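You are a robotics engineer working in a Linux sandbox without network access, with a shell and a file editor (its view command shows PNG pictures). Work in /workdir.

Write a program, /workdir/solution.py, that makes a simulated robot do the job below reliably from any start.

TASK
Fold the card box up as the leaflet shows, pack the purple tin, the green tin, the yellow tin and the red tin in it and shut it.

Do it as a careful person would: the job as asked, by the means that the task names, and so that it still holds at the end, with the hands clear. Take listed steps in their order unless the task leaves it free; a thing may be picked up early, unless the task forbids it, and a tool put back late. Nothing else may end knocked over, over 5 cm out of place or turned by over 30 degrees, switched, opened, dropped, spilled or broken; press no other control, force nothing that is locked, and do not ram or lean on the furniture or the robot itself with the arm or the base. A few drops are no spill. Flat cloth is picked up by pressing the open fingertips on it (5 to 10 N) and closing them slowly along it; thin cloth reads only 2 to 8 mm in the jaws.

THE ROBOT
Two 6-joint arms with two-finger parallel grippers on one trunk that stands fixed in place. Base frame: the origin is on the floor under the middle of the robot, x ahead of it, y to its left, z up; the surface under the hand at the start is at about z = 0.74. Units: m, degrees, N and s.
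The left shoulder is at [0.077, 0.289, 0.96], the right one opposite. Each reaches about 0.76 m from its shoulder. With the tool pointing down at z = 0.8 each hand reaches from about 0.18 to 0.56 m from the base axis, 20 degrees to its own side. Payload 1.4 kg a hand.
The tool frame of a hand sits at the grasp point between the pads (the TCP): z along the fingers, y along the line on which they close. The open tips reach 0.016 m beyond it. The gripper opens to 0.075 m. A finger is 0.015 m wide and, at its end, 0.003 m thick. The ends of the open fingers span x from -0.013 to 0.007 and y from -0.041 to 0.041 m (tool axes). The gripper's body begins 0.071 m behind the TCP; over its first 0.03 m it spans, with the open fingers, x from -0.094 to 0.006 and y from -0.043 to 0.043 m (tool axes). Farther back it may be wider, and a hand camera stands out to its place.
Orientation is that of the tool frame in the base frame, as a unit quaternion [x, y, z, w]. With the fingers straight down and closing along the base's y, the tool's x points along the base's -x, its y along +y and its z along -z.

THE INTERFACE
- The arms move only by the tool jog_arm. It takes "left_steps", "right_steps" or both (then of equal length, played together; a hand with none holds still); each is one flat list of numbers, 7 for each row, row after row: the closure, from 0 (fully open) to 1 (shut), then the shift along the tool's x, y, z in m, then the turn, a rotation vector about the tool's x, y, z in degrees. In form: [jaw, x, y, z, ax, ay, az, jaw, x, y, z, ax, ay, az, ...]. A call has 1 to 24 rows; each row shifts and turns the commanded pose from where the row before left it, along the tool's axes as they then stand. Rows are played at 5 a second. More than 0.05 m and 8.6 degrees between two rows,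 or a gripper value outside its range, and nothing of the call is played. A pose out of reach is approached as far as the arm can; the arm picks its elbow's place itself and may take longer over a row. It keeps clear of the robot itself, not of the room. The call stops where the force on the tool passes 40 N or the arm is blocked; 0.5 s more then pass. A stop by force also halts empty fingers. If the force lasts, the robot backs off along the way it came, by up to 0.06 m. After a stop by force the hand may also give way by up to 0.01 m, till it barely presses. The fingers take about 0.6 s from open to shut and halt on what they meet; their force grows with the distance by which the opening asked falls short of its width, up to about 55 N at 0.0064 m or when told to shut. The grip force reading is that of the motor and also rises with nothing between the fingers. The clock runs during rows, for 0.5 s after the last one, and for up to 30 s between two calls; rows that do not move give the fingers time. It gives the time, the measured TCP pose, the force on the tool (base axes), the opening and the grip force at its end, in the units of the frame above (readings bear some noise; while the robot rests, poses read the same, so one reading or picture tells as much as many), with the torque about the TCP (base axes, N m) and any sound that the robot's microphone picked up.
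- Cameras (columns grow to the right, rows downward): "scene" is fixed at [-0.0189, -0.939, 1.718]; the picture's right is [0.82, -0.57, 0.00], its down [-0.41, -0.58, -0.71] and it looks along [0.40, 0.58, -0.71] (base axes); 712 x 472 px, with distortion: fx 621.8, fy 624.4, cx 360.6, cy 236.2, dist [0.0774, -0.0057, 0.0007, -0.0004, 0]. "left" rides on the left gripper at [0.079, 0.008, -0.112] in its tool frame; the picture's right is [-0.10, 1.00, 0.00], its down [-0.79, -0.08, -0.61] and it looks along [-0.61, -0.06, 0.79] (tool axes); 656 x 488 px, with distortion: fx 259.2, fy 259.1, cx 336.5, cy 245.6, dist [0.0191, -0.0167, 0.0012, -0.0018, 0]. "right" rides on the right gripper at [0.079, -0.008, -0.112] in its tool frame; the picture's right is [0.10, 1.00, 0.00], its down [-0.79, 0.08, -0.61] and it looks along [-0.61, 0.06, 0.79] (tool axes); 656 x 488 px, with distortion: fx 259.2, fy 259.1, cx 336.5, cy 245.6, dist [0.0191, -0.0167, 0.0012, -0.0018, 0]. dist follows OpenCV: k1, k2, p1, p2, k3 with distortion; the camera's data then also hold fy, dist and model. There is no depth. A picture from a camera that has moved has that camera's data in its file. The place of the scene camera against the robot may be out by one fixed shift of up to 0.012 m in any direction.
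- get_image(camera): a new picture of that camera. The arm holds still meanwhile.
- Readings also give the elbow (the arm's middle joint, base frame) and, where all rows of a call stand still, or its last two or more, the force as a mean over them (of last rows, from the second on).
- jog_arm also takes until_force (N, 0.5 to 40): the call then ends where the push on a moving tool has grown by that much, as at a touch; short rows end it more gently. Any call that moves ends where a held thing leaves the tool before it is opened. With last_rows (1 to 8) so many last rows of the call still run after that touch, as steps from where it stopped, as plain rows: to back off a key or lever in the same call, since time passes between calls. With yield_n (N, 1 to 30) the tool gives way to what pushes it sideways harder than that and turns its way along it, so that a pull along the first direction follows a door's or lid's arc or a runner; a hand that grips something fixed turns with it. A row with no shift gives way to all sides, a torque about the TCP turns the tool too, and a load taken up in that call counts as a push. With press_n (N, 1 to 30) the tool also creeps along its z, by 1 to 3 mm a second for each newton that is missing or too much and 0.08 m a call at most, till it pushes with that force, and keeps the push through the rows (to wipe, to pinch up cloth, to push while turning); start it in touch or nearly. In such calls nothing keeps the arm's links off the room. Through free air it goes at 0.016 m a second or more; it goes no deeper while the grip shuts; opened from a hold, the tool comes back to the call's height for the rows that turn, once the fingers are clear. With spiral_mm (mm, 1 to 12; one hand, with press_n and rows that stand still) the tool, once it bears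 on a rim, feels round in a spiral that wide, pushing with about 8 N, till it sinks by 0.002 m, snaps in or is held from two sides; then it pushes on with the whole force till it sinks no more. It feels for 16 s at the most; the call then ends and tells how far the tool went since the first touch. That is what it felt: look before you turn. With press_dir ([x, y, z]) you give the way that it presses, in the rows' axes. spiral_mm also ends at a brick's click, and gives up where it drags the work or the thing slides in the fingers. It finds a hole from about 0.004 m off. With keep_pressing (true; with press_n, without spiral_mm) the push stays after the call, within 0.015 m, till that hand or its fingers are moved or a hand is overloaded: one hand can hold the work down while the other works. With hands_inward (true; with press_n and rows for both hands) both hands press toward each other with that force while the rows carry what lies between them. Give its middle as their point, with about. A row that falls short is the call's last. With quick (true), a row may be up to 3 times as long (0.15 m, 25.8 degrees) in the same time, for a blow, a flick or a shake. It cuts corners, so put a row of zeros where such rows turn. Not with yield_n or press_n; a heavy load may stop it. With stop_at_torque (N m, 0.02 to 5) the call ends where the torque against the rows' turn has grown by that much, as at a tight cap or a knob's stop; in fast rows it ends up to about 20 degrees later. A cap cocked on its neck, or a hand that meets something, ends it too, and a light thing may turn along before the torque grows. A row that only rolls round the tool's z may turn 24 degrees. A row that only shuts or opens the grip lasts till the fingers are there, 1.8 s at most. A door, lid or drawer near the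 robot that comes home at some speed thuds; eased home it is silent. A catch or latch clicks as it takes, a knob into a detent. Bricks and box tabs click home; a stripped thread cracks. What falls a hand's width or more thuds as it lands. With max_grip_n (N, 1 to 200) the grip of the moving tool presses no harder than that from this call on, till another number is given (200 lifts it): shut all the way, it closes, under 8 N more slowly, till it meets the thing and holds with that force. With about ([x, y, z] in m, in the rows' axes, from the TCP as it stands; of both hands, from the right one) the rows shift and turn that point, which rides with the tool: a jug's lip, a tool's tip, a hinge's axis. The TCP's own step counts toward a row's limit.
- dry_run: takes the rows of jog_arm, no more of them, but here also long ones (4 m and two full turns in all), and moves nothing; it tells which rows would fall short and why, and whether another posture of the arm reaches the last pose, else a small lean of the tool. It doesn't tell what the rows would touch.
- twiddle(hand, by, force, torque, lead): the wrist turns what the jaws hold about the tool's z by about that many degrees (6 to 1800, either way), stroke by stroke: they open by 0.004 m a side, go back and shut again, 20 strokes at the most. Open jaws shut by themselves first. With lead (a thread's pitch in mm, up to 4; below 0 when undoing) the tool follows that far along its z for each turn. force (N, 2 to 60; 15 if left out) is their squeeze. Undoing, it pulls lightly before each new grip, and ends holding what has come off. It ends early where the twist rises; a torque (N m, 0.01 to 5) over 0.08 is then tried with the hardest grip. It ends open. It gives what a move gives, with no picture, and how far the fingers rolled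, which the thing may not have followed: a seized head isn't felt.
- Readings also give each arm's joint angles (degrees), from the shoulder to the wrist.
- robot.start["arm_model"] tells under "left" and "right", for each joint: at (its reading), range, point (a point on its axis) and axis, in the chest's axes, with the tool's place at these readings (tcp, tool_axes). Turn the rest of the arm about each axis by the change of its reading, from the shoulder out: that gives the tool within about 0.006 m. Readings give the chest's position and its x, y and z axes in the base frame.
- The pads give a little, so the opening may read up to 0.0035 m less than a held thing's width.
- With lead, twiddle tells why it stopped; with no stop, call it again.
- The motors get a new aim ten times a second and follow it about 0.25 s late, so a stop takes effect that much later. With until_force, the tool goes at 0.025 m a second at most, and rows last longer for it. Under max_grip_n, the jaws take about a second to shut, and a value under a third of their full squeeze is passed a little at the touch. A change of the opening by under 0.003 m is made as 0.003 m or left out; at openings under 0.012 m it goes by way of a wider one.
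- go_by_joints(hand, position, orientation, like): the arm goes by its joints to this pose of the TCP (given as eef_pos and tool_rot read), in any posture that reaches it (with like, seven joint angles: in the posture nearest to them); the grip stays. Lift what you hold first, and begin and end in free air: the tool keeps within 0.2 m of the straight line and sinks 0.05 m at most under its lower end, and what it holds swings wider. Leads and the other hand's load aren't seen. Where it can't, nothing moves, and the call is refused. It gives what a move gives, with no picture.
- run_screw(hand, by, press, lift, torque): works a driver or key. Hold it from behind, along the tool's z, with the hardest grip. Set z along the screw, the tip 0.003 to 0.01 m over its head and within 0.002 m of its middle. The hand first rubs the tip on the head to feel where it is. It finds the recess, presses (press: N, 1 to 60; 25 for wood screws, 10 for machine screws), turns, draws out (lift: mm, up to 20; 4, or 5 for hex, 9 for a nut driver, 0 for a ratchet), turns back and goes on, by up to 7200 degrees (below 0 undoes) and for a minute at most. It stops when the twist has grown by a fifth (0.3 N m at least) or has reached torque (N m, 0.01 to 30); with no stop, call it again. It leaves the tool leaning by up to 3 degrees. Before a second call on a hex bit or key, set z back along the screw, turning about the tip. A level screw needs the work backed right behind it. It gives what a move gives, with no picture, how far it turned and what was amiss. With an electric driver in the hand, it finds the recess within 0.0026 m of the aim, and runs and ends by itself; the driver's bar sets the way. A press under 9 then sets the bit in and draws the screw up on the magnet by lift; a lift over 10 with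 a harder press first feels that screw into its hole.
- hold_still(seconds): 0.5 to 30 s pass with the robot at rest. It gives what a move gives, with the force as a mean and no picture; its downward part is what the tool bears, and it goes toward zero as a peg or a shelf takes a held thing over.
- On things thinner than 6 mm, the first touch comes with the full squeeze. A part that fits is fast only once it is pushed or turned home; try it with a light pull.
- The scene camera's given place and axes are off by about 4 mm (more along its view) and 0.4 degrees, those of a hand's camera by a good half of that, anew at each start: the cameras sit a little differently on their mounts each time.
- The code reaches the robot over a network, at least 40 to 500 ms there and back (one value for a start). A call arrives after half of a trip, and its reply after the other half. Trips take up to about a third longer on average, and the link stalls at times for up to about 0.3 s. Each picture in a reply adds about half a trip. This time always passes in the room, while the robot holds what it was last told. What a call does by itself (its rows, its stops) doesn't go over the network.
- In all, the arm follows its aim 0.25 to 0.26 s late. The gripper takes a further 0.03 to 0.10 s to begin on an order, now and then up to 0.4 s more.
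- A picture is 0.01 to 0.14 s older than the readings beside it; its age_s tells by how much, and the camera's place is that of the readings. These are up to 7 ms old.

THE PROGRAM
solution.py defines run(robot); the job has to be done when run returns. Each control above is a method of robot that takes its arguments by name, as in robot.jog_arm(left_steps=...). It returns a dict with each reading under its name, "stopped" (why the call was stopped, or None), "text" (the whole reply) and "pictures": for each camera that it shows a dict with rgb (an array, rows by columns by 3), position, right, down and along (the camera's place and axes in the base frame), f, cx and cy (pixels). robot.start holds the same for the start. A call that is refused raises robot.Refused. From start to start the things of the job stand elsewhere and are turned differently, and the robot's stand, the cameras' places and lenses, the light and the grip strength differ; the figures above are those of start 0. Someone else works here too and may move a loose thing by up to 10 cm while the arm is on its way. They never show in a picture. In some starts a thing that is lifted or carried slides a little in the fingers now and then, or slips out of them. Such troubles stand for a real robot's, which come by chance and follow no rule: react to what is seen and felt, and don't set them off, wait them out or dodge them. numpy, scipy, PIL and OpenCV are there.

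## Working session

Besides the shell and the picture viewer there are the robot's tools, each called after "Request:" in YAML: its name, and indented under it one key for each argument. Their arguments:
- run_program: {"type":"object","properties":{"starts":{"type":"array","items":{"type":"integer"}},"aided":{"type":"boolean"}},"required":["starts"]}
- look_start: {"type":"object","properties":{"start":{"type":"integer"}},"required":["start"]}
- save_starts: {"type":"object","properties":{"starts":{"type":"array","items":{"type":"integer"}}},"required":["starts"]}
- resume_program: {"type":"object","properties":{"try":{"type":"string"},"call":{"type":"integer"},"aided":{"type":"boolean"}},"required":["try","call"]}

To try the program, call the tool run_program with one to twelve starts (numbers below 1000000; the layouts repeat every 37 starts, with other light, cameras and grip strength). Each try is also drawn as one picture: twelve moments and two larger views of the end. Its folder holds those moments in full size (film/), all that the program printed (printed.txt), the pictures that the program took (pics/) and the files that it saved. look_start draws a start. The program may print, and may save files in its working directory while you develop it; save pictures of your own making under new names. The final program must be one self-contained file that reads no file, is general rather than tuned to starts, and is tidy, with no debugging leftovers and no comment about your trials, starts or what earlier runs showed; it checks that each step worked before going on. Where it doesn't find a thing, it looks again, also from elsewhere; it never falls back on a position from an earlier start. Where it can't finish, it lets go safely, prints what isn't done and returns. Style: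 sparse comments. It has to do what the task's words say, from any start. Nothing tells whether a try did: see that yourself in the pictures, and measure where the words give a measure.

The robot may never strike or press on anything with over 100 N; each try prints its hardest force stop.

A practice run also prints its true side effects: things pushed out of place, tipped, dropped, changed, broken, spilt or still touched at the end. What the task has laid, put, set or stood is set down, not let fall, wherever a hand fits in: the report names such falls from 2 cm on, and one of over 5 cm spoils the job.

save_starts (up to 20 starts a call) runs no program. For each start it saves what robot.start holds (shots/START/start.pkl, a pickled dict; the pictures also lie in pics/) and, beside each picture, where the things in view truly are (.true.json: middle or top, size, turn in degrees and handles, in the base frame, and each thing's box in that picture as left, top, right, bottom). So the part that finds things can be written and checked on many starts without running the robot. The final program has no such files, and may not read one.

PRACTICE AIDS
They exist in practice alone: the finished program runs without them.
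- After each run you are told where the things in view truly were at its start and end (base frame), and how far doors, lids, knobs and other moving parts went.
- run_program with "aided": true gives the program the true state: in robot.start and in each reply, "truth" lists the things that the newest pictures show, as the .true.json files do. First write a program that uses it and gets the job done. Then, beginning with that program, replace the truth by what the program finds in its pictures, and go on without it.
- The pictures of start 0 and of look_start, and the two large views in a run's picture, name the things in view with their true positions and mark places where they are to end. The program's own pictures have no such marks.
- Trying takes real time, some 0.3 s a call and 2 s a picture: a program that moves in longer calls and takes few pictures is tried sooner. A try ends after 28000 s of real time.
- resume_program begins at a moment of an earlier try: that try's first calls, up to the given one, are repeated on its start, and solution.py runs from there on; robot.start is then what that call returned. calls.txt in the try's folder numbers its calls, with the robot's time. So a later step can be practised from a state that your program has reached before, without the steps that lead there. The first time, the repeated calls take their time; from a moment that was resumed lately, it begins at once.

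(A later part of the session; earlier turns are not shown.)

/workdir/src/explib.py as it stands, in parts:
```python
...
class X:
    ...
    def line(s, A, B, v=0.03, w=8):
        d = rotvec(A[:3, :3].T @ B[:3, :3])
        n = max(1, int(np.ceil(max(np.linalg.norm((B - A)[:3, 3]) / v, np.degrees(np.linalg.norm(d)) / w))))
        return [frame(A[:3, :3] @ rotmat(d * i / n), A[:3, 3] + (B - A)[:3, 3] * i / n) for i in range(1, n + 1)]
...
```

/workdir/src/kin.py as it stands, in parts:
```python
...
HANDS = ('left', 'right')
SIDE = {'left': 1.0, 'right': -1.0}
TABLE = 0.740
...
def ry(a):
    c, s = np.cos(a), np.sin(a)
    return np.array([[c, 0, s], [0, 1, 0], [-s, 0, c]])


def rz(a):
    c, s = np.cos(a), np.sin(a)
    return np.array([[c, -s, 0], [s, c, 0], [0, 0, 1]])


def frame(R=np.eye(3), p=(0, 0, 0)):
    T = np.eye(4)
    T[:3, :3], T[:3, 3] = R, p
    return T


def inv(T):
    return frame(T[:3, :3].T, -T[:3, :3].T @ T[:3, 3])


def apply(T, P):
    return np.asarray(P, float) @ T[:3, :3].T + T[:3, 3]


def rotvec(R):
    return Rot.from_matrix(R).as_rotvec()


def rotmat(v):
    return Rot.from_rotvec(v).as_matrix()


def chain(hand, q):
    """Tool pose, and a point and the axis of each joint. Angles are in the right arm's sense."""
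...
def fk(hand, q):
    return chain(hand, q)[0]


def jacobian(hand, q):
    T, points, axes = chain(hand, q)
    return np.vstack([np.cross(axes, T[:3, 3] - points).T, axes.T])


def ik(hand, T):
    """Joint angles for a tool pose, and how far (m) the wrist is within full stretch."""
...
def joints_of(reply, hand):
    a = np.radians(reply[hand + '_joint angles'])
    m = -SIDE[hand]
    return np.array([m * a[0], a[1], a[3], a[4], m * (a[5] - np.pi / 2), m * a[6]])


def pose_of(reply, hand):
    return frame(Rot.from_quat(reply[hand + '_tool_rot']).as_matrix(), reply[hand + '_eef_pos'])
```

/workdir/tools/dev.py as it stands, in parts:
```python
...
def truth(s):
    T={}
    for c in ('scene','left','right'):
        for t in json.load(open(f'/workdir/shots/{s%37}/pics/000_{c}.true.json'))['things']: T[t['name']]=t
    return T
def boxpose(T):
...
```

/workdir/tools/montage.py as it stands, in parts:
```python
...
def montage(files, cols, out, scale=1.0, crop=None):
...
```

```bash
cd /workdir
cat > src/flat.py <<'E'
import cv2
HALF_OUTLINE = [(0, 194.5), (31, 194.5), (32, 197.3), (63, 197.3), (64, 194.5), (80.5, 194.5), (83, 139), (88, 139), None,
                (89.5, 143.4), (125.5, 143.4), (135.7, 124), (135.7, 83.8), (137.7, 83.8), (137.7, -83.8), (135.7, -83.8),
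                (135.7, -124), (125.5, -143.4), (89.5, -143.4), None, (83, -144.5), (93, -149), (104, -159), (113, -170),
                (120, -183), (124.3, -191), (124.3, -279.5), (83, -294), None, (76, -302), (65, -344.5), (0, -344.5)]
HALF_SLOT = [(29, 78), (29, 82.5), (65.5, 82.5), (65.5, 78)]

def samples(line, step=4.0):
    P, N = [], []
    for a, b in zip(line[:-1], line[1:]):
        if a is None or b is None: continue
        a, b = np.array(a, float), np.array(b, float); L = np.linalg.norm(b - a)
        n = int(L / step)
        for i in range(n):
            p = a + (b - a) * (i + 0.5) / n; t = (b - a) / L
            for m in (1, -1):
                P.append([m * p[0], p[1], 3.0]); N.append([-m * t[1], t[0], 0])
    return np.array(P) / 1000, np.array(N)
RIM, RIM_N = samples(HALF_OUTLINE)

def cam_pose(p):
    R = np.array([p['right'], p['down'], p['along']], float).T
    u, _, v = np.linalg.svd(R)
    return frame(u @ v, p['position'])

def project(p, X):
    z = np.maximum(X[..., 2], 1e-3)
    x, y = X[..., 0] / z, X[..., 1] / z
    k1, k2, p1, p2, k3 = p['dist']
    r2 = np.minimum(x * x + y * y, 3.0)
    g = 1 + r2 * (k1 + r2 * (k2 + r2 * k3))
    u = x * g + 2 * p1 * x * y + p2 * (r2 + 2 * x * x)
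    v = y * g + p1 * (r2 + 2 * y * y) + 2 * p2 * x * y
    return np.stack([p['f'] * u + p['cx'], p['fy'] * v + p['cy']], -1)

def sample(im, uv):
    uv = uv.astype(np.float32)
    s = uv.shape[:-1]
    uv = uv.reshape(s[0], -1, 2)
    return cv2.remap(im, uv[..., 0], uv[..., 1], cv2.INTER_LINEAR, borderMode=cv2.BORDER_CONSTANT, borderValue=np.nan).reshape(s)

def twist(v): return frame(rotmat(v[3:]), v[:3])

def fit_flat(p, V, mask=None, ranges=(30, 20, 12, 8, 5, 3, 3)):
    """V: box frame in camera frame"""
    rgb = p['rgb'].astype(np.float32)
    sm = cv2.GaussianBlur(rgb, (0, 0), 0.8)
    F = np.log(sm[..., 0] + 8) - np.log(sm[..., 2] + 8)
    g = project(p, apply(V, np.array([[x, y, 0.003] for x in np.linspace(-.08, .08, 9) for y in np.linspace(-.28, .16, 20)])))
    lum = sm.sum(2)
    f = sample(F, g); l = sample(lum, g); ok = np.isfinite(f) & (l > 0.6 * np.nanpercentile(l, 80))
    card = np.median(f[ok])
    Cs = np.exp(-((F - card) / 0.22) ** 2).astype(np.float32)
    dark = cv2.dilate((lum < 0.42 * np.median(l[ok])).astype(np.uint8), np.ones((1, 1)))
    dark = cv2.dilate(cv2.morphologyEx(dark, cv2.MORPH_OPEN, np.ones((7, 7))), np.ones((7, 7)))
    if mask is not None: dark |= mask
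    Cs[dark > 0] = np.nan
    rel = sm[..., 0] - sm[..., 2] * np.exp(card - 0.5)
    rel = (rel / np.median(sample(rel, g)[ok])).astype(np.float32); rel[dark > 0] = np.nan
    V0 = V.copy()
    for R in ranges:
        X = apply(V, RIM); uv = project(p, X)
        t = project(p, apply(V, RIM + 0.001 * np.cross(RIM_N, [0, 0, 1]))) - uv
        n = np.c_[t[:, 1], -t[:, 0]]; n /= np.linalg.norm(n, axis=1)[:, None] + 1e-9
        n *= np.sign(((project(p, apply(V, RIM + 0.001 * RIM_N)) - uv) * n).sum(1))[:, None]
        w = 4 if R > 3 else 2
        s = np.arange(-R - w, R + w + .1, 0.5)
        prof = sample(Cs if R > 3 else rel, uv[:, None] + n[:, None] * s[None, :, None])
        k = 2 * w
        step = sum(prof[:, k - i:len(s) - k - i] - prof[:, k + i:len(s) - k + i] for i in range(1, k + 1)) / k
        step = np.nan_to_num(step, nan=-1)
        j = step.argmax(1); best = step.max(1); d = s[k:-k][j]
        good = (best > 0.35) & (X[:, 2] > 0.03) & (j > 0) & (j < step.shape[1] - 1)
        if good.sum() < 20: return None
        target = uv + n * d[:, None]
        for it in range(4):
            X = apply(V, RIM); uv = project(p, X)
            r = ((target - uv) * n).sum(1)
            J = np.stack([((project(p, apply(twist(e * 1e-4), X)) - uv) * n).sum(1) / 1e-4 for e in np.eye(6)], 1)
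            W = good / (1 + (r / max(0.7, R / 5)) ** 2) ** 2
            D = V @ inv(V0); e0 = np.r_[D[:3, 3], rotvec(D[:3, :3])]
            pr = np.array([1 / 0.015] * 3 + [1 / 0.07] * 3) ** 2 * max(1, R / 3) ** 2
            H = J.T @ (J * W[:, None]) + np.diag(pr)
            V = twist(np.linalg.solve(H, J.T @ (W * r) - pr * e0)) @ V
    inl = good & (abs(r) < 1.5)
    return V, inl.sum(), np.sqrt(np.mean(r[inl] ** 2)), np.linalg.inv(H)
E
cat > tmp/a1.py <<'E'
import sys,pickle; sys.path.insert(0,'/workdir/src'); sys.path.insert(0,'/workdir/tools')
from kin import *
exec(open('/workdir/src/flat.py').read())
import dev; from montage import montage
np.set_printoptions(linewidth=200,suppress=True)
L=pickle.load(open('runs/004_start1/log.pkl','rb'))
c,a=dev.boxpose(dev.truth(1)); B=frame(rz(a),[c[0],c[1],TABLE])
out=[];ims=[]
for e in L:
    if len(e)!=5: continue
    tag,h,p,r,_=e
    C=cam_pose(p); T=pose_of(r,h)
    f=fit_flat(p,inv(C)@B)
    if f is None: print('none'); continue
    V,n,rms,cov=f
    Tt=B@inv(V)@inv(C)@T
    tip=np.array([0,0,.016])
    print(h[0],n,round(rms,2),np.degrees(joints_of(r,h)).round(0),'dtip',((apply(Tt,tip)-apply(T,tip))*1000).round(1),'drot',np.degrees(rotvec(Tt[:3,:3]@T[:3,:3].T)).round(1),'dq',np.degrees(ik(h,Tt)[0]-ik(h,T)[0]).round(1))
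    out.append((h,T,C,V,n,cov,r))
    im=p['rgb'][:,:,::-1].copy()
    for u in project(p,apply(V,RIM)): 
        if abs(u).max()<2000: cv2.circle(im,tuple(np.round(u).astype(int)),0,(0,255,0),-1)
    ims.append(im)
montage(ims[::5][:9],3,'tmp/m.png',0.9)
pickle.dump((B,out),open('tmp/fits.pkl','wb'))
E
python3 tmp/a1.py
```

```text
l 155 0.49 [ -34.   35.   90.   44.   15. -100.] dtip [-3.9  8.3 -3.7] drot [-0.1  0.7 -4.1] dq [ 1.2  0.8 -0.5  1.6  1.4  5.2]
l 148 0.4 [ -44.   38.   86.   42.    8. -102.] dtip [ 1.4  7.  -4.9] drot [ 1.4  2.4 -3.8] dq [ 1.4  3.1 -4.6  5.   1.7  5.1]
l 246 0.35 [-37.  39.  64.  67.   0.  10.] dtip [-0.8  6.9 -3.5] drot [ 0.7  2.9 -3.8] dq [ 1.   2.1 -2.7  3.4  1.8  4.6]
l 202 0.4 [-53.  28.  81.  61. -19. -76.] dtip [ 0.5  6.  -4.2] drot [ 3.3  3.9 -3.5] dq [ 1.2  3.7 -5.2  5.   1.8  4.7]
l 144 0.23 [-53.  51.  69.  48. -19. -43.] dtip [-1.  10.2 -5.7] drot [ 3.   3.1 -3.4] dq [ 0.9  2.1 -2.8  3.6  1.4  4.4]
l 174 0.25 [-32.  32.  89.  39.  16. -37.] dtip [-3.1  7.8 -3.4] drot [ 1.   1.3 -3.6] dq [ 0.8  1.5 -2.   3.4  1.2  4.4]
l 117 0.44 [-31.  18. 129.  11.  17. -91.] dtip [-0.2  3.9 -2. ] drot [ 1.2  1.9 -4. ] dq [ 1.2  2.4 -4.1  5.5  1.8  5.1]
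l 140 0.2 [ -34.   32.   88.   54.    8. -109.] dtip [-2.8  8.3 -3. ] drot [-0.1  1.7 -3.6] dq [ 1.4  1.1 -1.   1.9  1.4  4.9]
l 112 0.53 [-32.  31.  96.  47.  -1. -99.] dtip [-3.   5.1 -4.7] drot [ 0.4  3.  -3.6] dq [ 1.2  2.4 -2.8  3.2  1.6  4.6]
l 276 0.37 [-47.  24.  82.  60.  -5. -43.] dtip [-0.4  8.8 -3.6] drot [ 2.1  2.8 -3.5] dq [ 1.2  2.2 -2.6  3.5  1.6  4.5]
l 256 0.41 [-53.  51.  45.  78.  -1. -17.] dtip [ 3.4 10.  -2.4] drot [ 2.   2.7 -3.4] dq [ 1.2  4.  -6.5  5.7  1.3  4.5]
l 177 0.34 [-52.  49.  53.  69.  -8.  27.] dtip [-0.6  6.7 -6.7] drot [ 2.1  2.7 -3.9] dq [ 0.6  1.8 -1.8  2.8  1.4  4.4]
l 136 0.58 [-41.  41.  87.  40.  -0. -80.] dtip [-3.   8.5 -5.7] drot [ 1.2  2.3 -4.5] dq [ 1.1  1.9 -2.2  3.   1.6  5.4]
l 271 0.51 [-39.  34.  90.  46.   2.  20.] dtip [ 1.8  8.9 -3.9] drot [ 1.1  2.9 -3.6] dq [ 1.4  2.3 -2.8  3.7  1.6  4.8]
l 145 0.39 [-38.  19.  99.  37.  -6. -91.] dtip [ 0.6  6.3 -9.4] drot [ 2.5  3.  -3.7] dq [ 1.4  3.1 -3.7  4.   1.9  4.8]
l 166 0.36 [-44.  38.  76.  60.   4.  39.] dtip [ 0.5  9.2 -4.7] drot [ 0.5  2.  -3.6] dq [1.2 0.6 0.  1.5 1.5 4.7]
l 215 0.33 [-41.  50.  45.  69.   9.  -1.] dtip [-2.5  7.4 -3.7] drot [ 1.3  1.4 -3.8] dq [ 0.4  1.7 -2.5  3.4  1.   4.2]
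l 103 0.41 [ -46.   21.  117.   11.  -13. -110.] dtip [  3.5   6.8 -12.7] drot [ 3.5  3.1 -3.3] dq [ 1.9  3.  -3.8  4.5  2.2  4.8]
l 241 0.41 [-32.  29.  98.  25.  18.   1.] dtip [-1.4  6.5 -5.1] drot [ 1.3  0.9 -3.6] dq [ 0.7  1.5 -1.8  3.2  1.3  4.4]
l 194 0.41 [-47.  29.  95.  43.  -2. -74.] dtip [ 0.4  8.4 -3.5] drot [ 1.8  2.7 -4. ] dq [ 1.4  2.4 -3.3  4.   1.8  5.1]
l 155 0.18 [-42.  26. 109.  12.  10.  50.] dtip [-0.7  7.1 -9.2] drot [ 2.1  0.4 -3.9] dq [ 0.9  1.1 -0.3  1.8  1.4  4.8]
l 185 0.41 [-37.  36.  90.  36.  19. -66.] dtip [-0.2  5.8 -4.1] drot [ 0.9  1.8 -4.1] dq [ 0.9  3.1 -4.6  5.2  1.6  5.1]
l 123 0.48 [-43.  58.  63.  61.   0. -44.] dtip [-0.3  8.4 -0.3] drot [ 0.9  2.7 -3.7] dq [ 0.8  2.4 -4.   4.2  1.   4.6]
l 106 0.27 [-43.  60.  65.  55.   0. -44.] dtip [-1.8  7.9  0.7] drot [ 0.6  2.9 -3.5] dq [ 0.8  2.  -3.4  4.1  1.4  4.4]
l 104 0.31 [-43.  61.  65.  55.   1. -44.] dtip [1.8 7.2 5. ] drot [-0.   2.6 -3.2] dq [ 1.1  1.6 -3.8  4.2  1.6  4.5]
l 103 0.3 [-43.  61.  65.  56.   1. -44.] dtip [2.9 5.9 8.5] drot [-0.3  2.3 -3.2] dq [ 1.1  1.2 -4.   4.4  1.6  4.4]
l 102 0.29 [-43.  60.  65.  55.   1. -44.] dtip [-0.4  9.1  0.7] drot [ 0.4  3.  -3.2] dq [ 1.1  2.1 -3.6  4.2  1.6  4.4]
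r 143 0.49 [36. 34. 96. 43. -2. 40.] dtip [  2.5 -11.5  -2.3] drot [-0.5  3.4 -2.1] dq [-2.3  1.9 -2.3  3.4 -1.5 -0.1]
r 212 0.32 [ 31.  10. 109.  41.   6. -42.] dtip [-3.2 -7.  -7.5] drot [ 0.1  3.  -1.5] dq [-1.5  1.5 -0.8  1.9 -1.5  0.5]
r 171 0.33 [ 22.  10. 104.  54. -14. 109.] dtip [-2.6 -9.  -4.6] drot [ 0.2  2.4 -1.9] dq [-1.5  0.1  0.8  1.1 -1.   0.6]
r 175 0.36 [ 17.   9. 112.  40.   6.  79.] dtip [-0.7 -7.2 -5.3] drot [ 1.3  3.  -1.5] dq [-2.1  1.8 -1.3  2.  -2.2 -0. ]
r 148 0.29 [ 20.   3. 140.  12.   3.  18.] dtip [-1.4 -7.4 -5. ] drot [ 0.9  2.9 -1.5] dq [-2.5  1.9 -1.3  1.9 -2.  -0.2]
r 226 0.35 [ 24.  33.  85.  55. -15.  86.] dtip [  2.1 -10.9  -1.7] drot [ 0.   3.1 -1.9] dq [-1.9  1.6 -1.8  3.1 -1.3  0.1]
r 207 0.22 [ 46.   6. 112.  47.  28.   8.] dtip [  1.9 -11.1  -7.4] drot [-0.4  2.9 -1.9] dq [-2.7  1.5 -0.7  1.4 -1.9 -0.4]
r 180 0.39 [ 42.  27. 100.  44.   5.  21.] dtip [  1.5 -11.3  -3. ] drot [-1.   3.3 -1.9] dq [-2.2  1.9 -2.   3.2 -1.4 -0.1]
r 215 0.31 [22. 28. 87. 64.  0. -7.] dtip [ 0.6 -5.1 -1.6] drot [ 0.3  3.  -2.3] dq [-1.6  2.5 -3.1  3.2 -1.4  0.7]
r 126 0.34 [ 53.  27. 113.  27.  25.  86.] dtip [  5.9 -15.6  -7.8] drot [-1.   3.  -1.6] dq [-3.   1.3 -0.8  1.8 -1.9 -1.1]
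r 157 0.42 [44. 38. 81. 56.  2. -7.] dtip [ 1.2 -8.4 -4.9] drot [-1.6  2.6 -2.2] dq [-1.3  2.5 -2.8  3.3 -0.5  0.9]
r 205 0.36 [ 37.  -6. 130.  37.  14. -48.] dtip [-0.8 -8.1 -8.8] drot [ 0.   3.1 -1.3] dq [-2.5  1.9 -0.6  1.1 -2.1 -0.5]
r 204 0.26 [ 26.  -5. 134.  19.   2. -67.] dtip [-2.1 -6.3 -9.8] drot [ 0.6  3.1 -1.1] dq [-1.8  1.8 -0.9  1.6 -1.9  0.3]
r 189 0.34 [ 27.  11. 116.  35.  -4.  71.] dtip [ 0.5 -9.1 -4.3] drot [ 0.3  3.5 -1.1] dq [-2.3  1.9 -1.7  2.8 -2.  -0.6]
r 163 0.49 [ 52.  20. 112.  35.  26. -44.] dtip [  3.2 -14.8  -9.4] drot [-0.8  2.9 -2. ] dq [-2.7  1.4 -0.5  1.4 -1.8 -0.4]
r 164 0.28 [ -0.  11. 130.  21. -27.  54.] dtip [-0.2 -4.  -0.7] drot [ 2.1  2.8 -1.2] dq [-1.7  2.  -1.7  2.5 -2.1  0.1]
r 161 0.32 [ 23.   7. 114.  58.   1. 111.] dtip [-1.  -9.5 -3. ] drot [ 0.7  2.3 -2.1] dq [-2.4  0.8 -0.1  1.2 -1.5 -0.3]
r 202 0.33 [ 20.  26. 102.  47.  -8. -40.] dtip [-2.  -6.9 -1.7] drot [ 0.2  2.9 -2.4] dq [-1.6  1.8 -2.1  2.8 -1.1  0.8]
r 212 0.3 [ 30.  14.  98.  63.  -3. -32.] dtip [-1.7 -8.1 -4. ] drot [ 0.   3.  -2.2] dq [-2.   1.6 -1.   2.  -1.4  0.3]
r 170 0.22 [ 26.  16. 108.  38.   6.  20.] dtip [-2.2 -7.1 -3.8] drot [ 0.7  2.9 -1.3] dq [-1.8  1.3 -1.1  2.1 -1.9 -0. ]
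r 187 0.36 [ 37.  19. 104.  48.   6. -45.] dtip [ -2.2 -10.7  -5.6] drot [-0.3  2.6 -2.2] dq [-1.9  1.1 -0.5  1.7 -1.2  0.5]
r 127 0.2 [ 44.  35. 100.  29.  24.  40.] dtip [  1.4 -13.5  -6.4] drot [-0.5  2.8 -1.5] dq [-2.2  1.1 -0.8  2.  -1.7 -0.3]
r 118 0.45 [38. 48. 81. 52.  0. 38.] dtip [  2.9 -11.2  -1.4] drot [-0.8  2.7 -2.4] dq [-2.   1.7 -2.3  3.2 -1.   0.3]
r 80 0.28 [38. 51. 83. 46.  0. 38.] dtip [  2.  -12.1   0.1] drot [-0.8  2.9 -2.2] dq [-2.   1.5 -2.3  3.6 -1.1  0.2]
r 79 0.27 [37. 52. 83. 47. -1. 38.] dtip [  6.  -10.2   5. ] drot [-0.2  2.4 -2.5] dq [-2.3  1.  -2.7  3.7 -1.2  0.2]
r 82 0.28 [37. 52. 83. 47. -1. 38.] dtip [ 7.3 -9.5  8. ] drot [-0.   2.1 -2.5] dq [-2.3  0.6 -2.7  3.8 -1.2  0.2]
r 81 0.3 [37. 51. 83. 46. -1. 37.] dtip [  3.1 -12.4   0.2] drot [-0.7  3.  -2.5] dq [-2.3  1.6 -2.5  3.7 -1.2  0.2]
```

View /workdir/tmp/m.png

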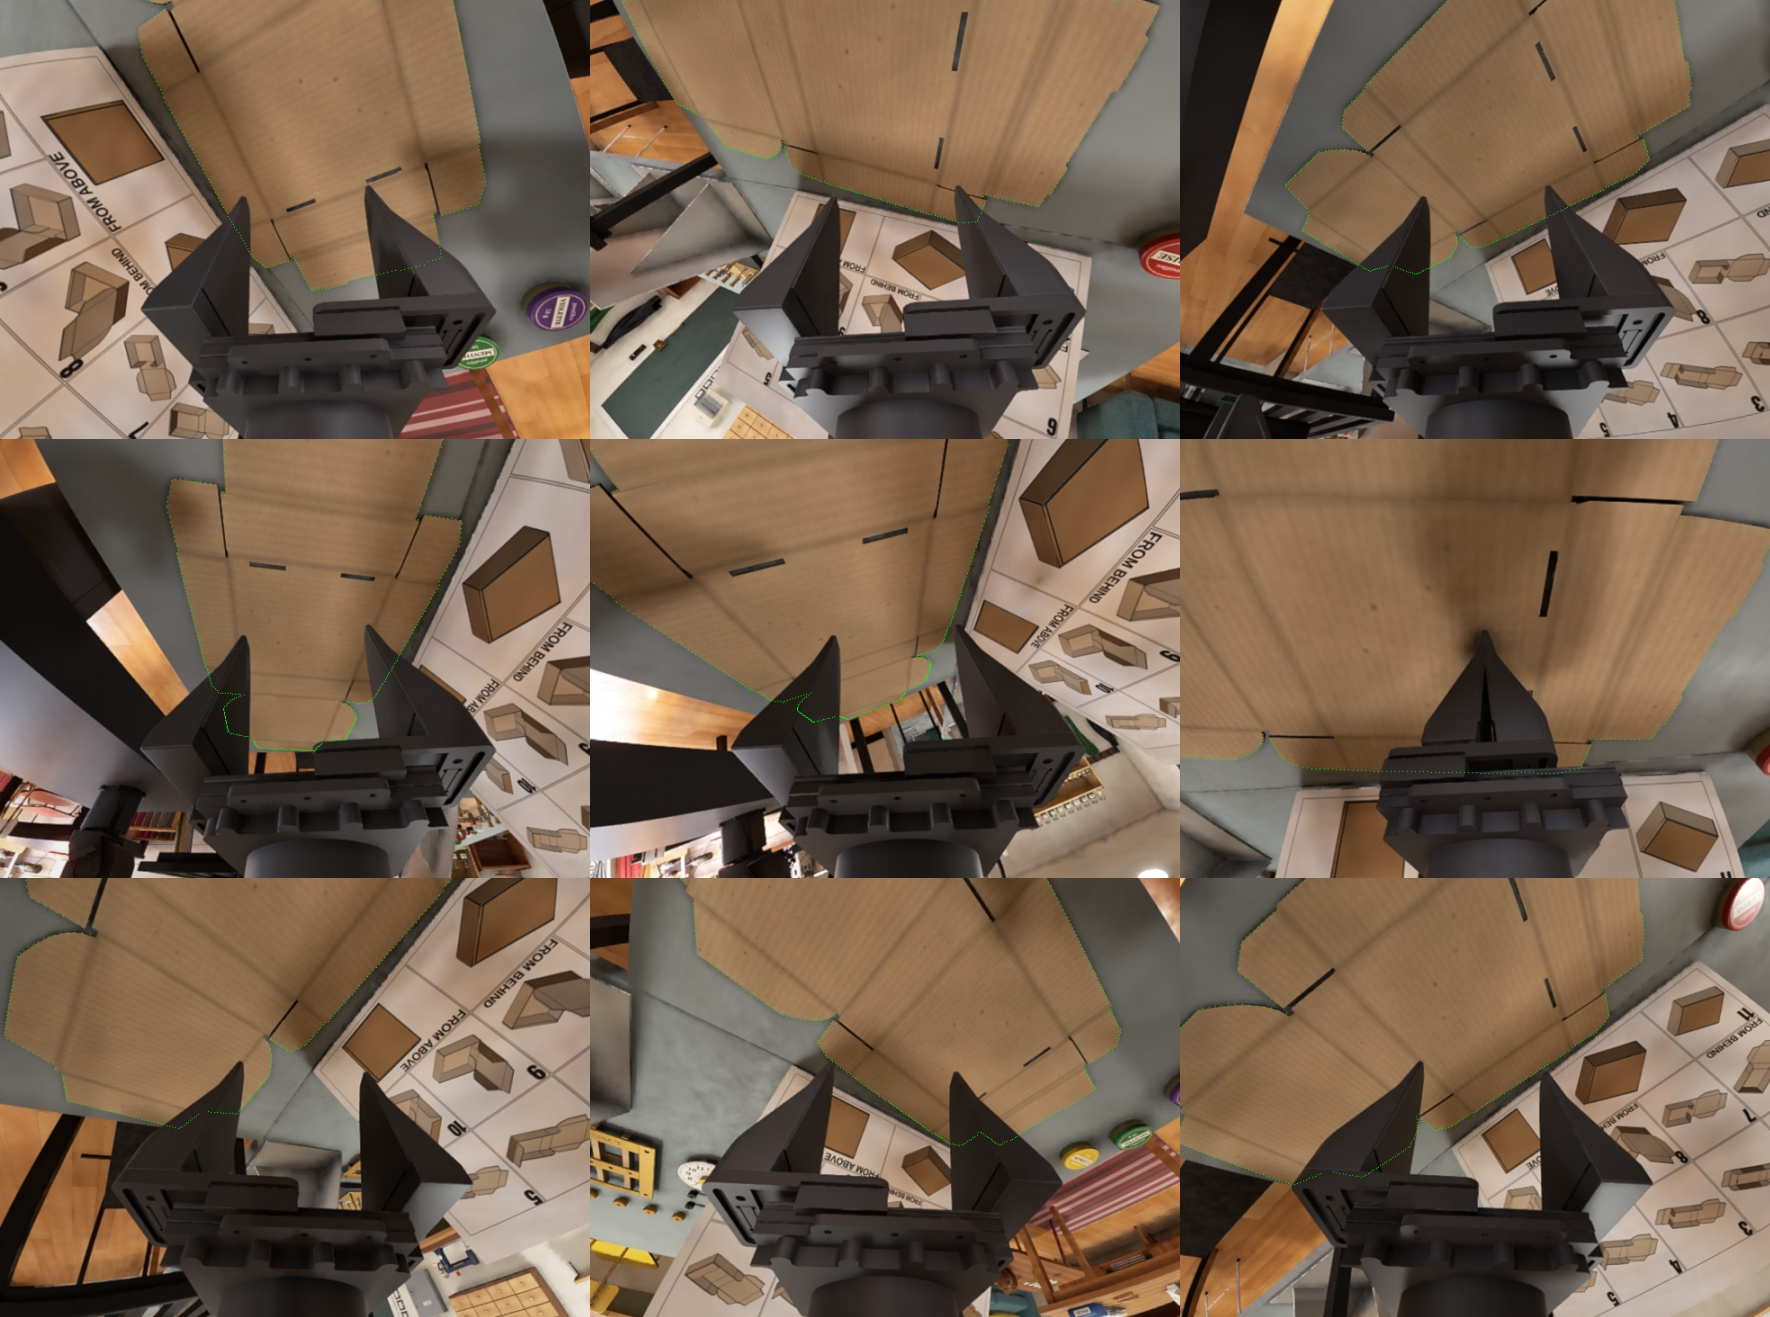

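```bash
cd /workdir
cat > tmp/a2.py <<'E'
import sys,pickle; sys.path.insert(0,'/workdir/src')
from kin import *
from scipy.optimize import least_squares
np.set_printoptions(linewidth=200,suppress=True)
B,out=pickle.load(open('tmp/fits.pkl','rb'))
def twist(v): return frame(rotmat(v[3:]), v[:3])
def grav(h,q):
    T,P,A=chain(h,q)
    ms=[(1.3,(P[1]+P[2])/2,1),(1.0,(P[2]+P[3])/2,2),(0.45,(P[3]+P[4])/2,3),(0.4,P[4],4),(0.6,apply(T,[-0.04,0,-0.09]),5)]
    return np.array([sum(A[j]@np.cross(c-P[j],[0,0,-9.81*m]) for m,c,l in ms if l>=j) for j in range(6)])
for h in HANDS:
    D=[o for o in out if o[0]==h][:23]
    Q=[ik(h,o[1])[0] for o in D]; G=[grav(h,q) for q in Q]
    for name,use in (('off',range(6)),('off+cam',range(12)),('off+cam+flex',range(16)),('off+cam+flex+gain',range(22)),('off+cam+base',list(range(12))+list(range(22,28))),('all',range(28))):
        use=list(use)
        sig=np.r_[[0.1]*6,[0.003]*3,[0.006]*3,[0.01,0.01,0.02,0.02],[0.03]*6,[0.005]*3,[0.01]*3]
        def res(z,raw=False):
            p=np.zeros(28);p[use]=z; r=[]
            for o,q,g in zip(D,Q,G):
                _,T,C,V,n,cov,_=o
                dq=p[:6]+np.r_[0,p[12:16]*g[1:5],0]+p[16:22]*(q-np.mean(Q,0))
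                Cp=twist(p[22:28])@fk(h,q+dq)@inv(T)@C@twist(p[6:12])
                E=inv(Cp)@B@inv(V); 
                if raw:
                    M=inv(T)@C; t=np.array([0,0,.016]); r.append(np.r_[(apply(Cp@inv(M),t)-apply(B@inv(V)@inv(M),t))*1000,np.degrees(rotvec(E[:3,:3]))])
                else:
                    e=np.r_[E[:3,3],rotvec(E[:3,:3])]
                    r+=list(np.linalg.cholesky(np.linalg.inv(cov+np.diag([1e-6]*3+[0.003**2]*3))).T@e)
            return np.array(r) if raw else np.r_[r,z/sig[use]]
        s=least_squares(res,np.zeros(len(use)))
        r=res(s.x,True); p=np.zeros(28);p[use]=s.x
        print(h,name,round(s.cost),'rms',np.sqrt((r**2).mean(0)).round(2),'off',np.degrees(p[:6]).round(1),'cam',(p[6:9]*1000).round(1),np.degrees(p[9:12]).round(2),'flex',np.degrees(p[12:16]).round(2),p[16:22].round(3))
E
python3 tmp/a2.py
```

```text
left off 137 rms [2.41 1.84 1.42 0.27 0.49 0.29] off [ 1.1  2.  -2.3  3.2  1.5  4.8] cam [0. 0. 0.] [0. 0. 0.] flex [0. 0. 0. 0.] [0. 0. 0. 0. 0. 0.]
left off+cam 104 rms [1.81 1.4  1.3  0.25 0.46 0.27] off [ 1.3  1.7 -1.8  2.9  1.7  4.8] cam [-2.7  0.8  0.2] [0.04 0.11 0.23] flex [0. 0. 0. 0.] [0. 0. 0. 0. 0. 0.]
left off+cam+flex 94 rms [1.78 1.39 1.04 0.24 0.43 0.28] off [ 1.3  2.4 -2.5  2.8  1.7  4.8] cam [-2.7  0.7  0.1] [0.06 0.1  0.23] flex [-0.07  0.12  0.38  0.09] [0. 0. 0. 0. 0. 0.]
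left off+cam+flex+gain 92 rms [1.72 1.4  1.01 0.23 0.42 0.28] off [ 1.3  1.5 -2.1  2.8  1.7  4.8] cam [-2.7  1.  -0.4] [0.05 0.09 0.21] flex [0.03 0.04 0.38 0.74] [-0.007 -0.012  0.001  0.001  0.004 -0.   ]
left off+cam+base 86 rms [1.75 1.34 1.07 0.23 0.48 0.27] off [ 1.   0.2 -0.2  2.5  1.8  4.3] cam [-2.8  0.6 -0.5] [0.01 0.1  0.21] flex [0. 0. 0. 0.] [0. 0. 0. 0. 0. 0.]
left all 83 rms [1.73 1.36 1.05 0.22 0.45 0.27] off [ 1.   1.  -0.6  2.2  1.8  4.3] cam [-2.6  0.1  0.2] [0.02 0.1  0.21] flex [-0.04  0.06  0.5   0.63] [-0.001 -0.    -0.001  0.003  0.    -0.001]
right off 161 rms [1.8  2.18 1.69 0.33 0.36 0.23] off [-2.1  1.6 -1.3  2.3 -1.6  0.1] cam [0. 0. 0.] [0. 0. 0.] flex [0. 0. 0. 0.] [0. 0. 0. 0. 0. 0.]
right off+cam 127 rms [1.65 1.76 1.18 0.34 0.35 0.23] off [-2.   0.8 -1.1  2.8 -1.7  0.2] cam [ 0.5 -0.9  4.3] [ 0.11 -0.09 -0.13] flex [0. 0. 0. 0.] [0. 0. 0. 0. 0. 0.]
right off+cam+flex 126 rms [1.63 1.74 1.18 0.34 0.34 0.22] off [-2.   0.7 -0.7  2.8 -1.7  0.2] cam [ 0.5 -1.2  4.8] [ 0.13 -0.09 -0.13] flex [-0.   -0.09  0.22  0.41] [0. 0. 0. 0. 0. 0.]
right off+cam+flex+gain 114 rms [1.59 1.41 1.13 0.32 0.31 0.25] off [-2.  -0.7 -2.3  3.2 -1.6  0.2] cam [ 0.3 -1.   4.2] [ 0.09 -0.06 -0.08] flex [ 0.21  0.24 -1.33  0.42] [-0.009 -0.021  0.006 -0.017 -0.002 -0.   ]
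right off+cam+base 59 rms [1.24 0.98 0.48 0.23 0.3  0.21] off [-1.8 -0.1  1.   1.8 -2.1  1.2] cam [0.1 1.7 0.9] [ 0.13 -0.06 -0.06] flex [0. 0. 0. 0.] [0. 0. 0. 0. 0. 0.]
right all 52 rms [1.09 1.06 0.47 0.22 0.25 0.19] off [-1.9 -1.1  0.6  2.4 -2.   1.2] cam [-0.   1.3  1.4] [ 0.14 -0.03 -0.03] flex [0.1  0.04 0.12 0.38] [-0.002 -0.005 -0.001 -0.007 -0.004 -0.001]
```

```bash
cd /workdir
cat > src/rig.py <<'E'
from scipy.optimize import least_squares
rad, deg = np.radians, np.degrees
DOWN = np.array([[-1.0, 0, 0], [0, 1, 0], [0, 0, -1]])
STIFFNESS = np.array([330.0, 350, 280, 14, 14, 11])
STICTION = rad([0.08, 0.2, 0.1, 0.4, 0.42, 0.5])
TIP = np.array([-0.003, 0, 0.016])
CAL_SIGMA = np.r_[[0.06] * 6, [0.0015] * 3, [0.004] * 3, [0.004] * 3, [0.01] * 3]


def ori(roll=0, tilt=0, toward=0):
    """Fingers down, rolled about the vertical, then the tips leaned by tilt toward a heading."""
    return rz(rad(toward)) @ ry(-rad(tilt)) @ rz(rad(roll - toward)) @ DOWN


class Arm:
    def __init__(self, hand, reply):
        self.hand = hand
        self.cal = np.zeros(18)
        self.cmd = pose_of(reply, hand)
        self.jaw = 0.0
        self.sag = np.zeros(6)
        self.way = np.zeros(6)
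        self.load = np.zeros(6)
        self.read(reply)
        self.aim = self.q.copy()
        self.mount = inv(self.cmd) @ cam_pose(reply['pictures'][hand])

    def read(self, reply):
        self.q = ik(self.hand, pose_of(reply, self.hand))[0]
        self.force = np.array(reply.get(self.hand + '_mean force', reply[self.hand + '_wrist_force']))
        self.width = reply[self.hand + '_grip_width']

    def base(self, cal):
        foot = frame(p=[0.06, 0.3 * SIDE[self.hand], 0.92])
        return foot @ twist(cal[12:]) @ inv(foot)

    def true(self, q, cal=None):
        cal = self.cal if cal is None else cal
        return self.base(cal) @ fk(self.hand, q + cal[:6])

    def camera(self, q, cal=None):
        cal = self.cal if cal is None else cal
        return self.true(q, cal) @ self.mount @ twist(cal[6:12])

    def solve(self, T):
        q, slack = ik(self.hand, inv(self.base(self.cal)) @ T)
        return q - self.cal[:6], slack

    @property
    def pose(self):
        return self.true(self.q)

    @property
    def goal(self):
        return self.true(self.aim)

    @property
    def strain(self):
        return ik(self.hand, self.cmd)[0] - self.sag - self.q

    def felt(self, point=TIP):
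        """Force that the hand exerts at a point of the tool, from how far the joints lag."""
        T = fk(self.hand, self.q)
        J = jacobian(self.hand, self.q)
        A = (J[:3] + np.cross(J[3:].T, T[:3, :3] @ point).T).T / STIFFNESS[:, None]
        w = 1 / (STICTION + rad(0.1))
        return np.linalg.lstsq(A * w[:, None], self.strain * w, rcond=None)[0]


class Step:
    def __init__(self, T, force=None, point=TIP, jaw=None):
        self.T, self.force, self.point, self.jaw = T, force, point, jaw


class Rig:
    def __init__(self, robot):
        self.robot = robot
        self.arms = {h: Arm(h, robot.start) for h in HANDS}
        self.box = None
        self.epoch = 0
        self.views = []
        self.calls = 0
        self.text = ''

    def call(self, name, **args):
        self.calls += 1
        reply = getattr(self.robot, name)(**args)
        if 'left_eef_pos' in reply:
            for arm in self.arms.values():
                arm.read(reply)
        return reply

    def rows(self, arm, steps):
        rows = []
        for s in steps:
            q = arm.solve(s.T)[0]
            load = np.zeros(6)
            if s.force is not None:
                F = np.asarray(s.force, float)
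                load = jacobian(arm.hand, q).T @ np.r_[F, np.cross(s.T[:3, :3] @ s.point, F)] / STIFFNESS
            arm.way = np.clip(arm.way + (q - arm.aim) / (0.5 * STICTION), -1, 1)
            target = fk(arm.hand, q + load + arm.sag + 0.7 * arm.way * STICTION)
            arm.jaw = arm.jaw if s.jaw is None else s.jaw
            D = inv(arm.cmd) @ target
            turn = rotvec(D[:3, :3])
            scale = min(1.0, 0.048 / (np.linalg.norm(D[:3, 3]) + 1e-9), rad(8.4) / (np.linalg.norm(turn) + 1e-9))
            rows += [arm.jaw, *(D[:3, 3] * scale), *deg(turn * scale)]
            arm.cmd = arm.cmd @ frame(rotmat(turn * scale), D[:3, 3] * scale)
            arm.aim, arm.load = q, load
        return [float(x) for x in rows]

    def play(self, paths, **options):
        n = max(len(p) for p in paths.values())
        paths = {h: p + [p[-1]] * (n - len(p)) for h, p in paths.items()}
        for i in range(0, n, 24):
            rows = {h + '_steps': self.rows(self.arms[h], p[i:i + 24]) for h, p in paths.items()}
            reply = self.call('jog_arm', **rows, **options)
            self.text = reply['text']
            if reply['stopped'] or 'out of reach' in self.text:
                self.why = reply['stopped'] or [l for l in self.text.split('\n') if 'out of reach' in l][0]
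                for h in paths:
                    arm = self.arms[h]
                    arm.cmd, arm.aim, arm.load = pose_of(reply, h), arm.q - arm.sag, np.zeros(6)
                if 'until_force' not in options: print('STOP', self.why)
                return False
        return True

    def line(self, A, B, speed=0.025, point=TIP, force=None, jaw=None):
        turn = rotvec(A[:3, :3].T @ B[:3, :3])
        a, b = apply(A, point), apply(B, point)
        n = max(1, int(np.ceil(max(np.linalg.norm(b - a) / speed, deg(np.linalg.norm(turn)) / 7))))
        steps = []
        for t in np.arange(1, n + 1) / n:
            R = A[:3, :3] @ rotmat(turn * t)
            steps.append(Step(frame(R, a + (b - a) * t - R @ point), force, point, jaw))
        return steps

    def move(self, hand, T, speed=0.025, point=TIP, force=None, jaw=None, rest=1, free=False, **options):
        arm = self.arms[hand]
        steps = self.line(arm.goal, T, speed, point, force, jaw)
        ok = self.play({hand: steps + [steps[-1]] * rest}, **options)
        if ok and free:
            arm.sag += 0.5 * (arm.aim - arm.q)
        return ok

    def at(self, p, R, point=TIP):
        """Tool pose with its point at p (mm) and turned by R, both in the box's frame."""
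        return self.box @ frame(R, np.asarray(p, float) / 1000 - R @ point)

    def where(self, hand, point=TIP):
        return apply(inv(self.box) @ self.arms[hand].pose, point) * 1000

    def picture(self, camera):
        reply = self.call('get_image', camera=camera)
        self.truth = reply.get('truth')
        return reply['pictures'][camera]

    def survey(self, hand):
        arm, pic = self.arms[hand], self.picture(hand)
        fit = fit_flat(pic, inv(arm.camera(arm.q)) @ self.box)
        if fit and fit[1] > 60:
            self.views.append((hand, arm.q.copy(), fit[0], fit[3], self.epoch))
            self.adjust()
        return fit

    def adjust(self):
        epochs = sorted({v[4] for v in self.views})
        weights = [np.linalg.cholesky(np.linalg.inv(v[3] + np.diag([0.001 ** 2] * 3 + [0.003 ** 2] * 3))).T for v in self.views]

        def place(b):
            return frame(rz(b[2]), [b[0], b[1], TABLE])

        def residual(z):
            cal = dict(zip(HANDS, z[:36].reshape(2, 18)))
            out = [z[:36] / np.tile(CAL_SIGMA, 2)]
            for (hand, q, V, _, epoch), W in zip(self.views, weights):
                E = inv(self.arms[hand].camera(q, cal[hand])) @ place(z[36 + 3 * epochs.index(epoch):]) @ inv(V)
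                out.append(W @ np.r_[E[:3, 3], rotvec(E[:3, :3])])
            return np.concatenate(out)

        guess = [self.arms[h].cal for h in HANDS]
        for epoch in epochs:
            hand, q, V = next(v for v in self.views if v[4] == epoch)[:3]
            B = self.arms[hand].camera(q) @ V
            guess.append([B[0, 3], B[1, 3], np.arctan2(B[1, 0], B[0, 0])])
        z = least_squares(residual, np.concatenate(guess), loss='soft_l1', f_scale=2.0, x_scale=0.01, max_nfev=8).x
        for hand, cal in zip(HANDS, z[:36].reshape(2, 18)):
            self.arms[hand].cal = cal
        self.box = place(z[-3:])
E
cat > src/explib.py <<'E'
import pickle, os
def truthbox(tr):
    t = [t for t in tr if t['name'] == 'card box'][0]
    return frame(rz(rad(t['yaw'] - 180)), [*t['centre'][:2], TABLE])
ABBR = lambda n: ''.join(w[0] for w in n.split()[2:]) + (n.split()[-1][1] if len(n.split()) < 4 else '')
def state(tr):
    o = []
    for t in tr or []:
        if t['name'] == 'card box': o.insert(0, 'box%s %d t%s' % (t['centre'], t['yaw'], t['tilt']))
        elif 'now' in t and abs(t['now']) > 0.5: o.append('%s=%.0f' % (ABBR(t['name']), t['now']))
    return ' '.join(o)
def checkpoint(g, name):
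    robot = g.robot; g.robot = None
    pickle.dump({**g.__dict__, 'arms': {h: a.__dict__ for h, a in g.arms.items()}}, open(name + '.pkl', 'wb')); g.robot = robot
    print('checkpoint', name, 'call', g.calls)
def restore(robot, path, cls=None):
    d = pickle.load(open(path, 'rb')); cls = cls or Rig
    g = cls.__new__(cls); g.__dict__.update(d); g.robot = robot
    for h in HANDS:
        a = Arm.__new__(Arm); a.__dict__.update(d['arms'][h]); g.arms[h] = a
    return g
def show(g, h, tag, pt=TIP, cam=None):
    p = g.picture(cam or h)
    print(tag, g.where(h, pt).round(1), 'F', (-g.box[:3, :3].T @ g.arms[h].force).round(1), 'felt', (g.box[:3, :3].T @ g.arms[h].felt(pt)).round(1), state(g.truth))
    return p
def calibrate(g):
    park = {h: frame(DOWN, [0.3, 0.33 * SIDE[h], 0.97]) for h in HANDS}
    for h, o in (('right', 'left'), ('left', 'right')):
        g.move(o, park[o], free=True); s = -SIDE[h]
        for p, R in (([0, -20 * s, 170], ori(0, 10, 30 * s)), ([0, -20 * s, 120], ori(70 * s, 25, 70 * s)), ([-20, -30 * s, 60], ori(100 * s, 10, 0)),
                     ([0, -10 * s, 70], ori(40 * s, 35, 90 * s)), ([20, -40 * s, 140], ori(-10 * s, 25, 0)), ([10, -60 * s, 60], ori(-50 * s, 15, 60 * s))):
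            g.move(h, g.at(p, R), free=True); f = g.survey(h)
        g.move(h, g.at([0, -60 * s, 170], DOWN), free=True)
    print('box', g.box[:2, 3].round(4), deg(np.arctan2(g.box[1, 0], g.box[0, 0])).round(1), [deg(a.cal[:6]).round(1) for a in g.arms.values()], [deg(a.sag).round(2) for a in g.arms.values()])
E
cat > tools/mk.sh <<'E'
#!/bin/bash
cd /workdir; cat src/kin.py src/flat.py src/rig.py src/explib.py "$@" > solution.py; python3 -m py_compile solution.py
E
chmod +x tools/mk.sh
cat > tmp/e3.py <<'E'
def run(robot):
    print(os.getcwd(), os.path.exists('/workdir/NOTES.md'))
    g=Rig(robot); g.box=truthbox(robot.start['truth'])
    calibrate(g)
    RL=ori(-90,35,-90)
    g.move('right',g.at([-110,-80,150],ori(90)),jaw=0)
    g.move('left',g.at([-30,55,60],RL),jaw=0,free=True); g.move('left',g.at([-30,55,10],RL),speed=0.01,free=True); show(g,'left','above')
    g.move('left',g.at([-30,55,3],RL),speed=0.005); show(g,'left','touch')
    g.move('left',g.at([-30,55,3],RL),force=[0,0,-15],rest=2); show(g,'left','hold')
    checkpoint(g,'hold')
    R=ry(-rad(4))@ori(90,28,90); PAD=np.array([0.007,0,0.016]); PAD[1]=0.0375 if (R@[0,1,0])[0]<0 else -0.0375
    g.move('right',g.at([-146,-40,30],R,PAD),free=True)
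    for z in (12,8,6,4,2,0,-2):
        g.move('right',g.at([-146,-40,z],R,PAD),speed=0.005,rest=2); p=show(g,'right',z,PAD)
        a=g.arms['right']; f=fit_flat(p,inv(a.camera(a.q))@g.box)
        if f: print('   vis',(apply(inv(f[0])@inv(a.camera(a.q))@a.pose,PAD)*1000).round(1),f[1])
E
tools/mk.sh tmp/e3.py
```

```text
(no output)
```

Request:
run_program:
  starts: [1]
  aided: true

```text
start 1: the program ran to its end; ended at 79 s after 51 calls; force stops 0; side effects: tin box is still touched; picture: runs/010_start1/film.png
truly, at the start (base frame, m): card box middle [0.372, -0.068, 0.741], turned 170.0 degrees; purple tin middle [0.247, 0.244, 0.75], turned 68.0 degrees; card box inside top [0.372, -0.07, 0.743], turned 170.0 degrees; green tin middle [0.344, 0.269, 0.75], turned -8.0 degrees; yellow tin middle [0.422, 0.243, 0.75], turned -84.0 degrees; red tin middle [0.509, 0.229, 0.75], turned -97.0 degrees; card box right side middle [0.262, -0.049, 0.741], turned to 0.0 degrees (shut 90.0, open 0.0); card box right front ear middle [0.281, 0.061, 0.741], turned to -0.0 degrees (shut 90.0, open 0.0); card box front wall middle [0.392, 0.042, 0.741], turned to -0.0 degrees (shut 90.0, open 0.0); card box wall top middle [0.396, 0.071, 0.741], turned to -0.0 degrees (shut 90.0, open 0.0); card box right back ear middle [0.243, -0.16, 0.741], turned to 0.0 degrees (shut 90.0, open 0.0); card box inner wall middle [0.401, 0.099, 0.741], turned to -0.0 degrees (shut 90.0, open 0.0); card box back wall middle [0.353, -0.179, 0.741], turned to -0.0 degrees (shut 90.0, open 0.0); card box left side middle [0.483, -0.087, 0.741], turned to 0.0 degrees (shut 90.0, open 0.0); card box left front ear middle [0.502, 0.023, 0.741], turned to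 -0.0 degrees (shut 90.0, open 0.0); card box right lid wing middle [0.234, -0.27, 0.741], turned to 0.0 degrees (shut 90.0, open 0.0)
truly, at the end (base frame, m): card box middle [0.373, -0.069, 0.741], turned 170.0 degrees; purple tin middle [0.247, 0.244, 0.75], turned 68.0 degrees; card box inside top [0.372, -0.07, 0.743], turned 170.0 degrees; green tin middle [0.344, 0.269, 0.75], turned -8.0 degrees; yellow tin middle [0.422, 0.243, 0.75], turned -84.0 degrees; red tin middle [0.509, 0.229, 0.75], turned -97.0 degrees; card box right side middle [0.262, -0.05, 0.741], turned to 0.0 degrees (shut 90.0, open 0.0); card box front wall middle [0.392, 0.042, 0.741], turned to 0.0 degrees (shut 90.0, open 0.0); card box right back ear middle [0.243, -0.16, 0.741], turned to 0.0 degrees (shut 90.0, open 0.0); card box wall top middle [0.397, 0.07, 0.742], turned to -0.0 degrees (shut 90.0, open 0.0); card box right front ear middle [0.281, 0.061, 0.741], turned to 0.0 degrees (shut 90.0, open 0.0); card box inner wall middle [0.401, 0.098, 0.742], turned to -0.0 degrees (shut 90.0, open 0.0); card box back wall middle [0.353, -0.179, 0.741], turned to 0.0 degrees (shut 90.0, open 0.0); card box left front ear middle [0.502, 0.023, 0.741], turned to 0.0 degrees (shut 90.0, open 0.0); card box left side middle [0.483, -0.088, 0.741], turned to 0.0 degrees (shut 90.0, open 0.0); card box right lid wing middle [0.234, -0.271, 0.741], turned to 0.0 degrees (shut 90.0, open 0.0)
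truly, parts that move: card box right side turns from 90 (shut) to 0 (open) degrees: 0 at the start, 0 to 0 on the way, 0 at the end; card box right front ear turns from 90 (shut) to 0 (open) degrees: -0 at the start, -0 to -0 on the way, 0 at the end; card box front wall turns from 90 (shut) to 0 (open) degrees: -0 at the start, -0 to -0 on the way, 0 at the end; card box wall top turns from 90 (shut) to 0 (open) degrees: -0 at the start, -0 to -0 on the way, -0 at the end; card box right back ear turns from 90 (shut) to 0 (open) degrees: 0 at the start, 0 to 0 on the way, 0 at the end; card box inner wall turns from 90 (shut) to 0 (open) degrees: -0 at the start, -0 to -0 on the way, -0 at the end; card box back wall turns from 90 (shut) to 0 (open) degrees: -0 at the start, -0 to -0 on the way, 0 at the end; card box left side turns from 90 (shut) to 0 (open) degrees: 0 at the start, 0 to 0 on the way, 0 at the end
/workdir/runs/010_start1 True
box [ 0.3622 -0.0637] -9.8 [array([ 0.9, -1.1,  1.5,  2.1,  1.8,  4.5]), array([-0.7, -0.4,  0.4,  2.5, -1.9,  1.4])] [array([-0.06,  0.19, -0.24,  0.2 , -0.08, -0.06]), array([ 0.24,  0.08, -0.16,  0.37, -0.05, -0.03])]
above [-30.2  55.2   9.8] F [ 0.5  0.5 -1. ] felt [ 0.2 -1.4 -2. ] box[0.372, -0.068, 0.741] 170 t0
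touch [-31.3  54.2   7.7] F [  3.3  -4.8 -15.5] felt [  2.1  -5.7 -12. ] box[0.372, -0.068, 0.741] 170 t0
hold [-34.4  56.7   4.5] F [  2.6  -4.3 -27.1] felt [  1.2  -2.5 -19.5] box[0.372, -0.068, 0.741] 170 t0
checkpoint hold call 36
12 [-145.7  -39.9   12.5] F [-0.1  0.  -1.3] felt [-0.5  2.4 -5.7] box[0.372, -0.069, 0.741] 170 t0
   vis [-145.7  -41.6   12.7] 109
8 [-145.4  -39.9    8.9] F [ 0.1 -0.2 -1.2] felt [ -0.5   4.6 -11.7] box[0.373, -0.069, 0.741] 170 t0
   vis [-145.5  -40.6    9.4] 102
6 [-146.   -40.3    6.7] F [ 0.  -0.2 -1.3] felt [-0.4  3.6 -8.8] box[0.373, -0.069, 0.741] 170 t0
   vis [-145.9  -42.2    7.4] 101
4 [-145.9  -39.8    3.7] F [-0.   0.1 -1.2] felt [-0.4  0.5 -0.7] box[0.373, -0.069, 0.741] 170 t0
   vis [-145.6  -41.4    4.5] 93
2 [-146.6  -40.3    1.6] F [ 0.2  0.9 -4.1] felt [-0.3  1.7 -3.4] box[0.373, -0.069, 0.741] 170 t0
   vis [-146.   -42.5    2.5] 90
0 [-147.   -40.4    1.4] F [ -0.5   3.  -11.2] felt [ -0.3   5.6 -14.3] box[0.373, -0.069, 0.741] 170 t0
   vis [-146.2  -42.3    2. ] 94
-2 [-147.4  -40.4    0.8] F [ -0.4  10.6 -27.8] felt [ -0.3   9.6 -25.5] box[0.373, -0.069, 0.741] 170 t0
   vis [-146.2  -42.4    2.2] 102
```

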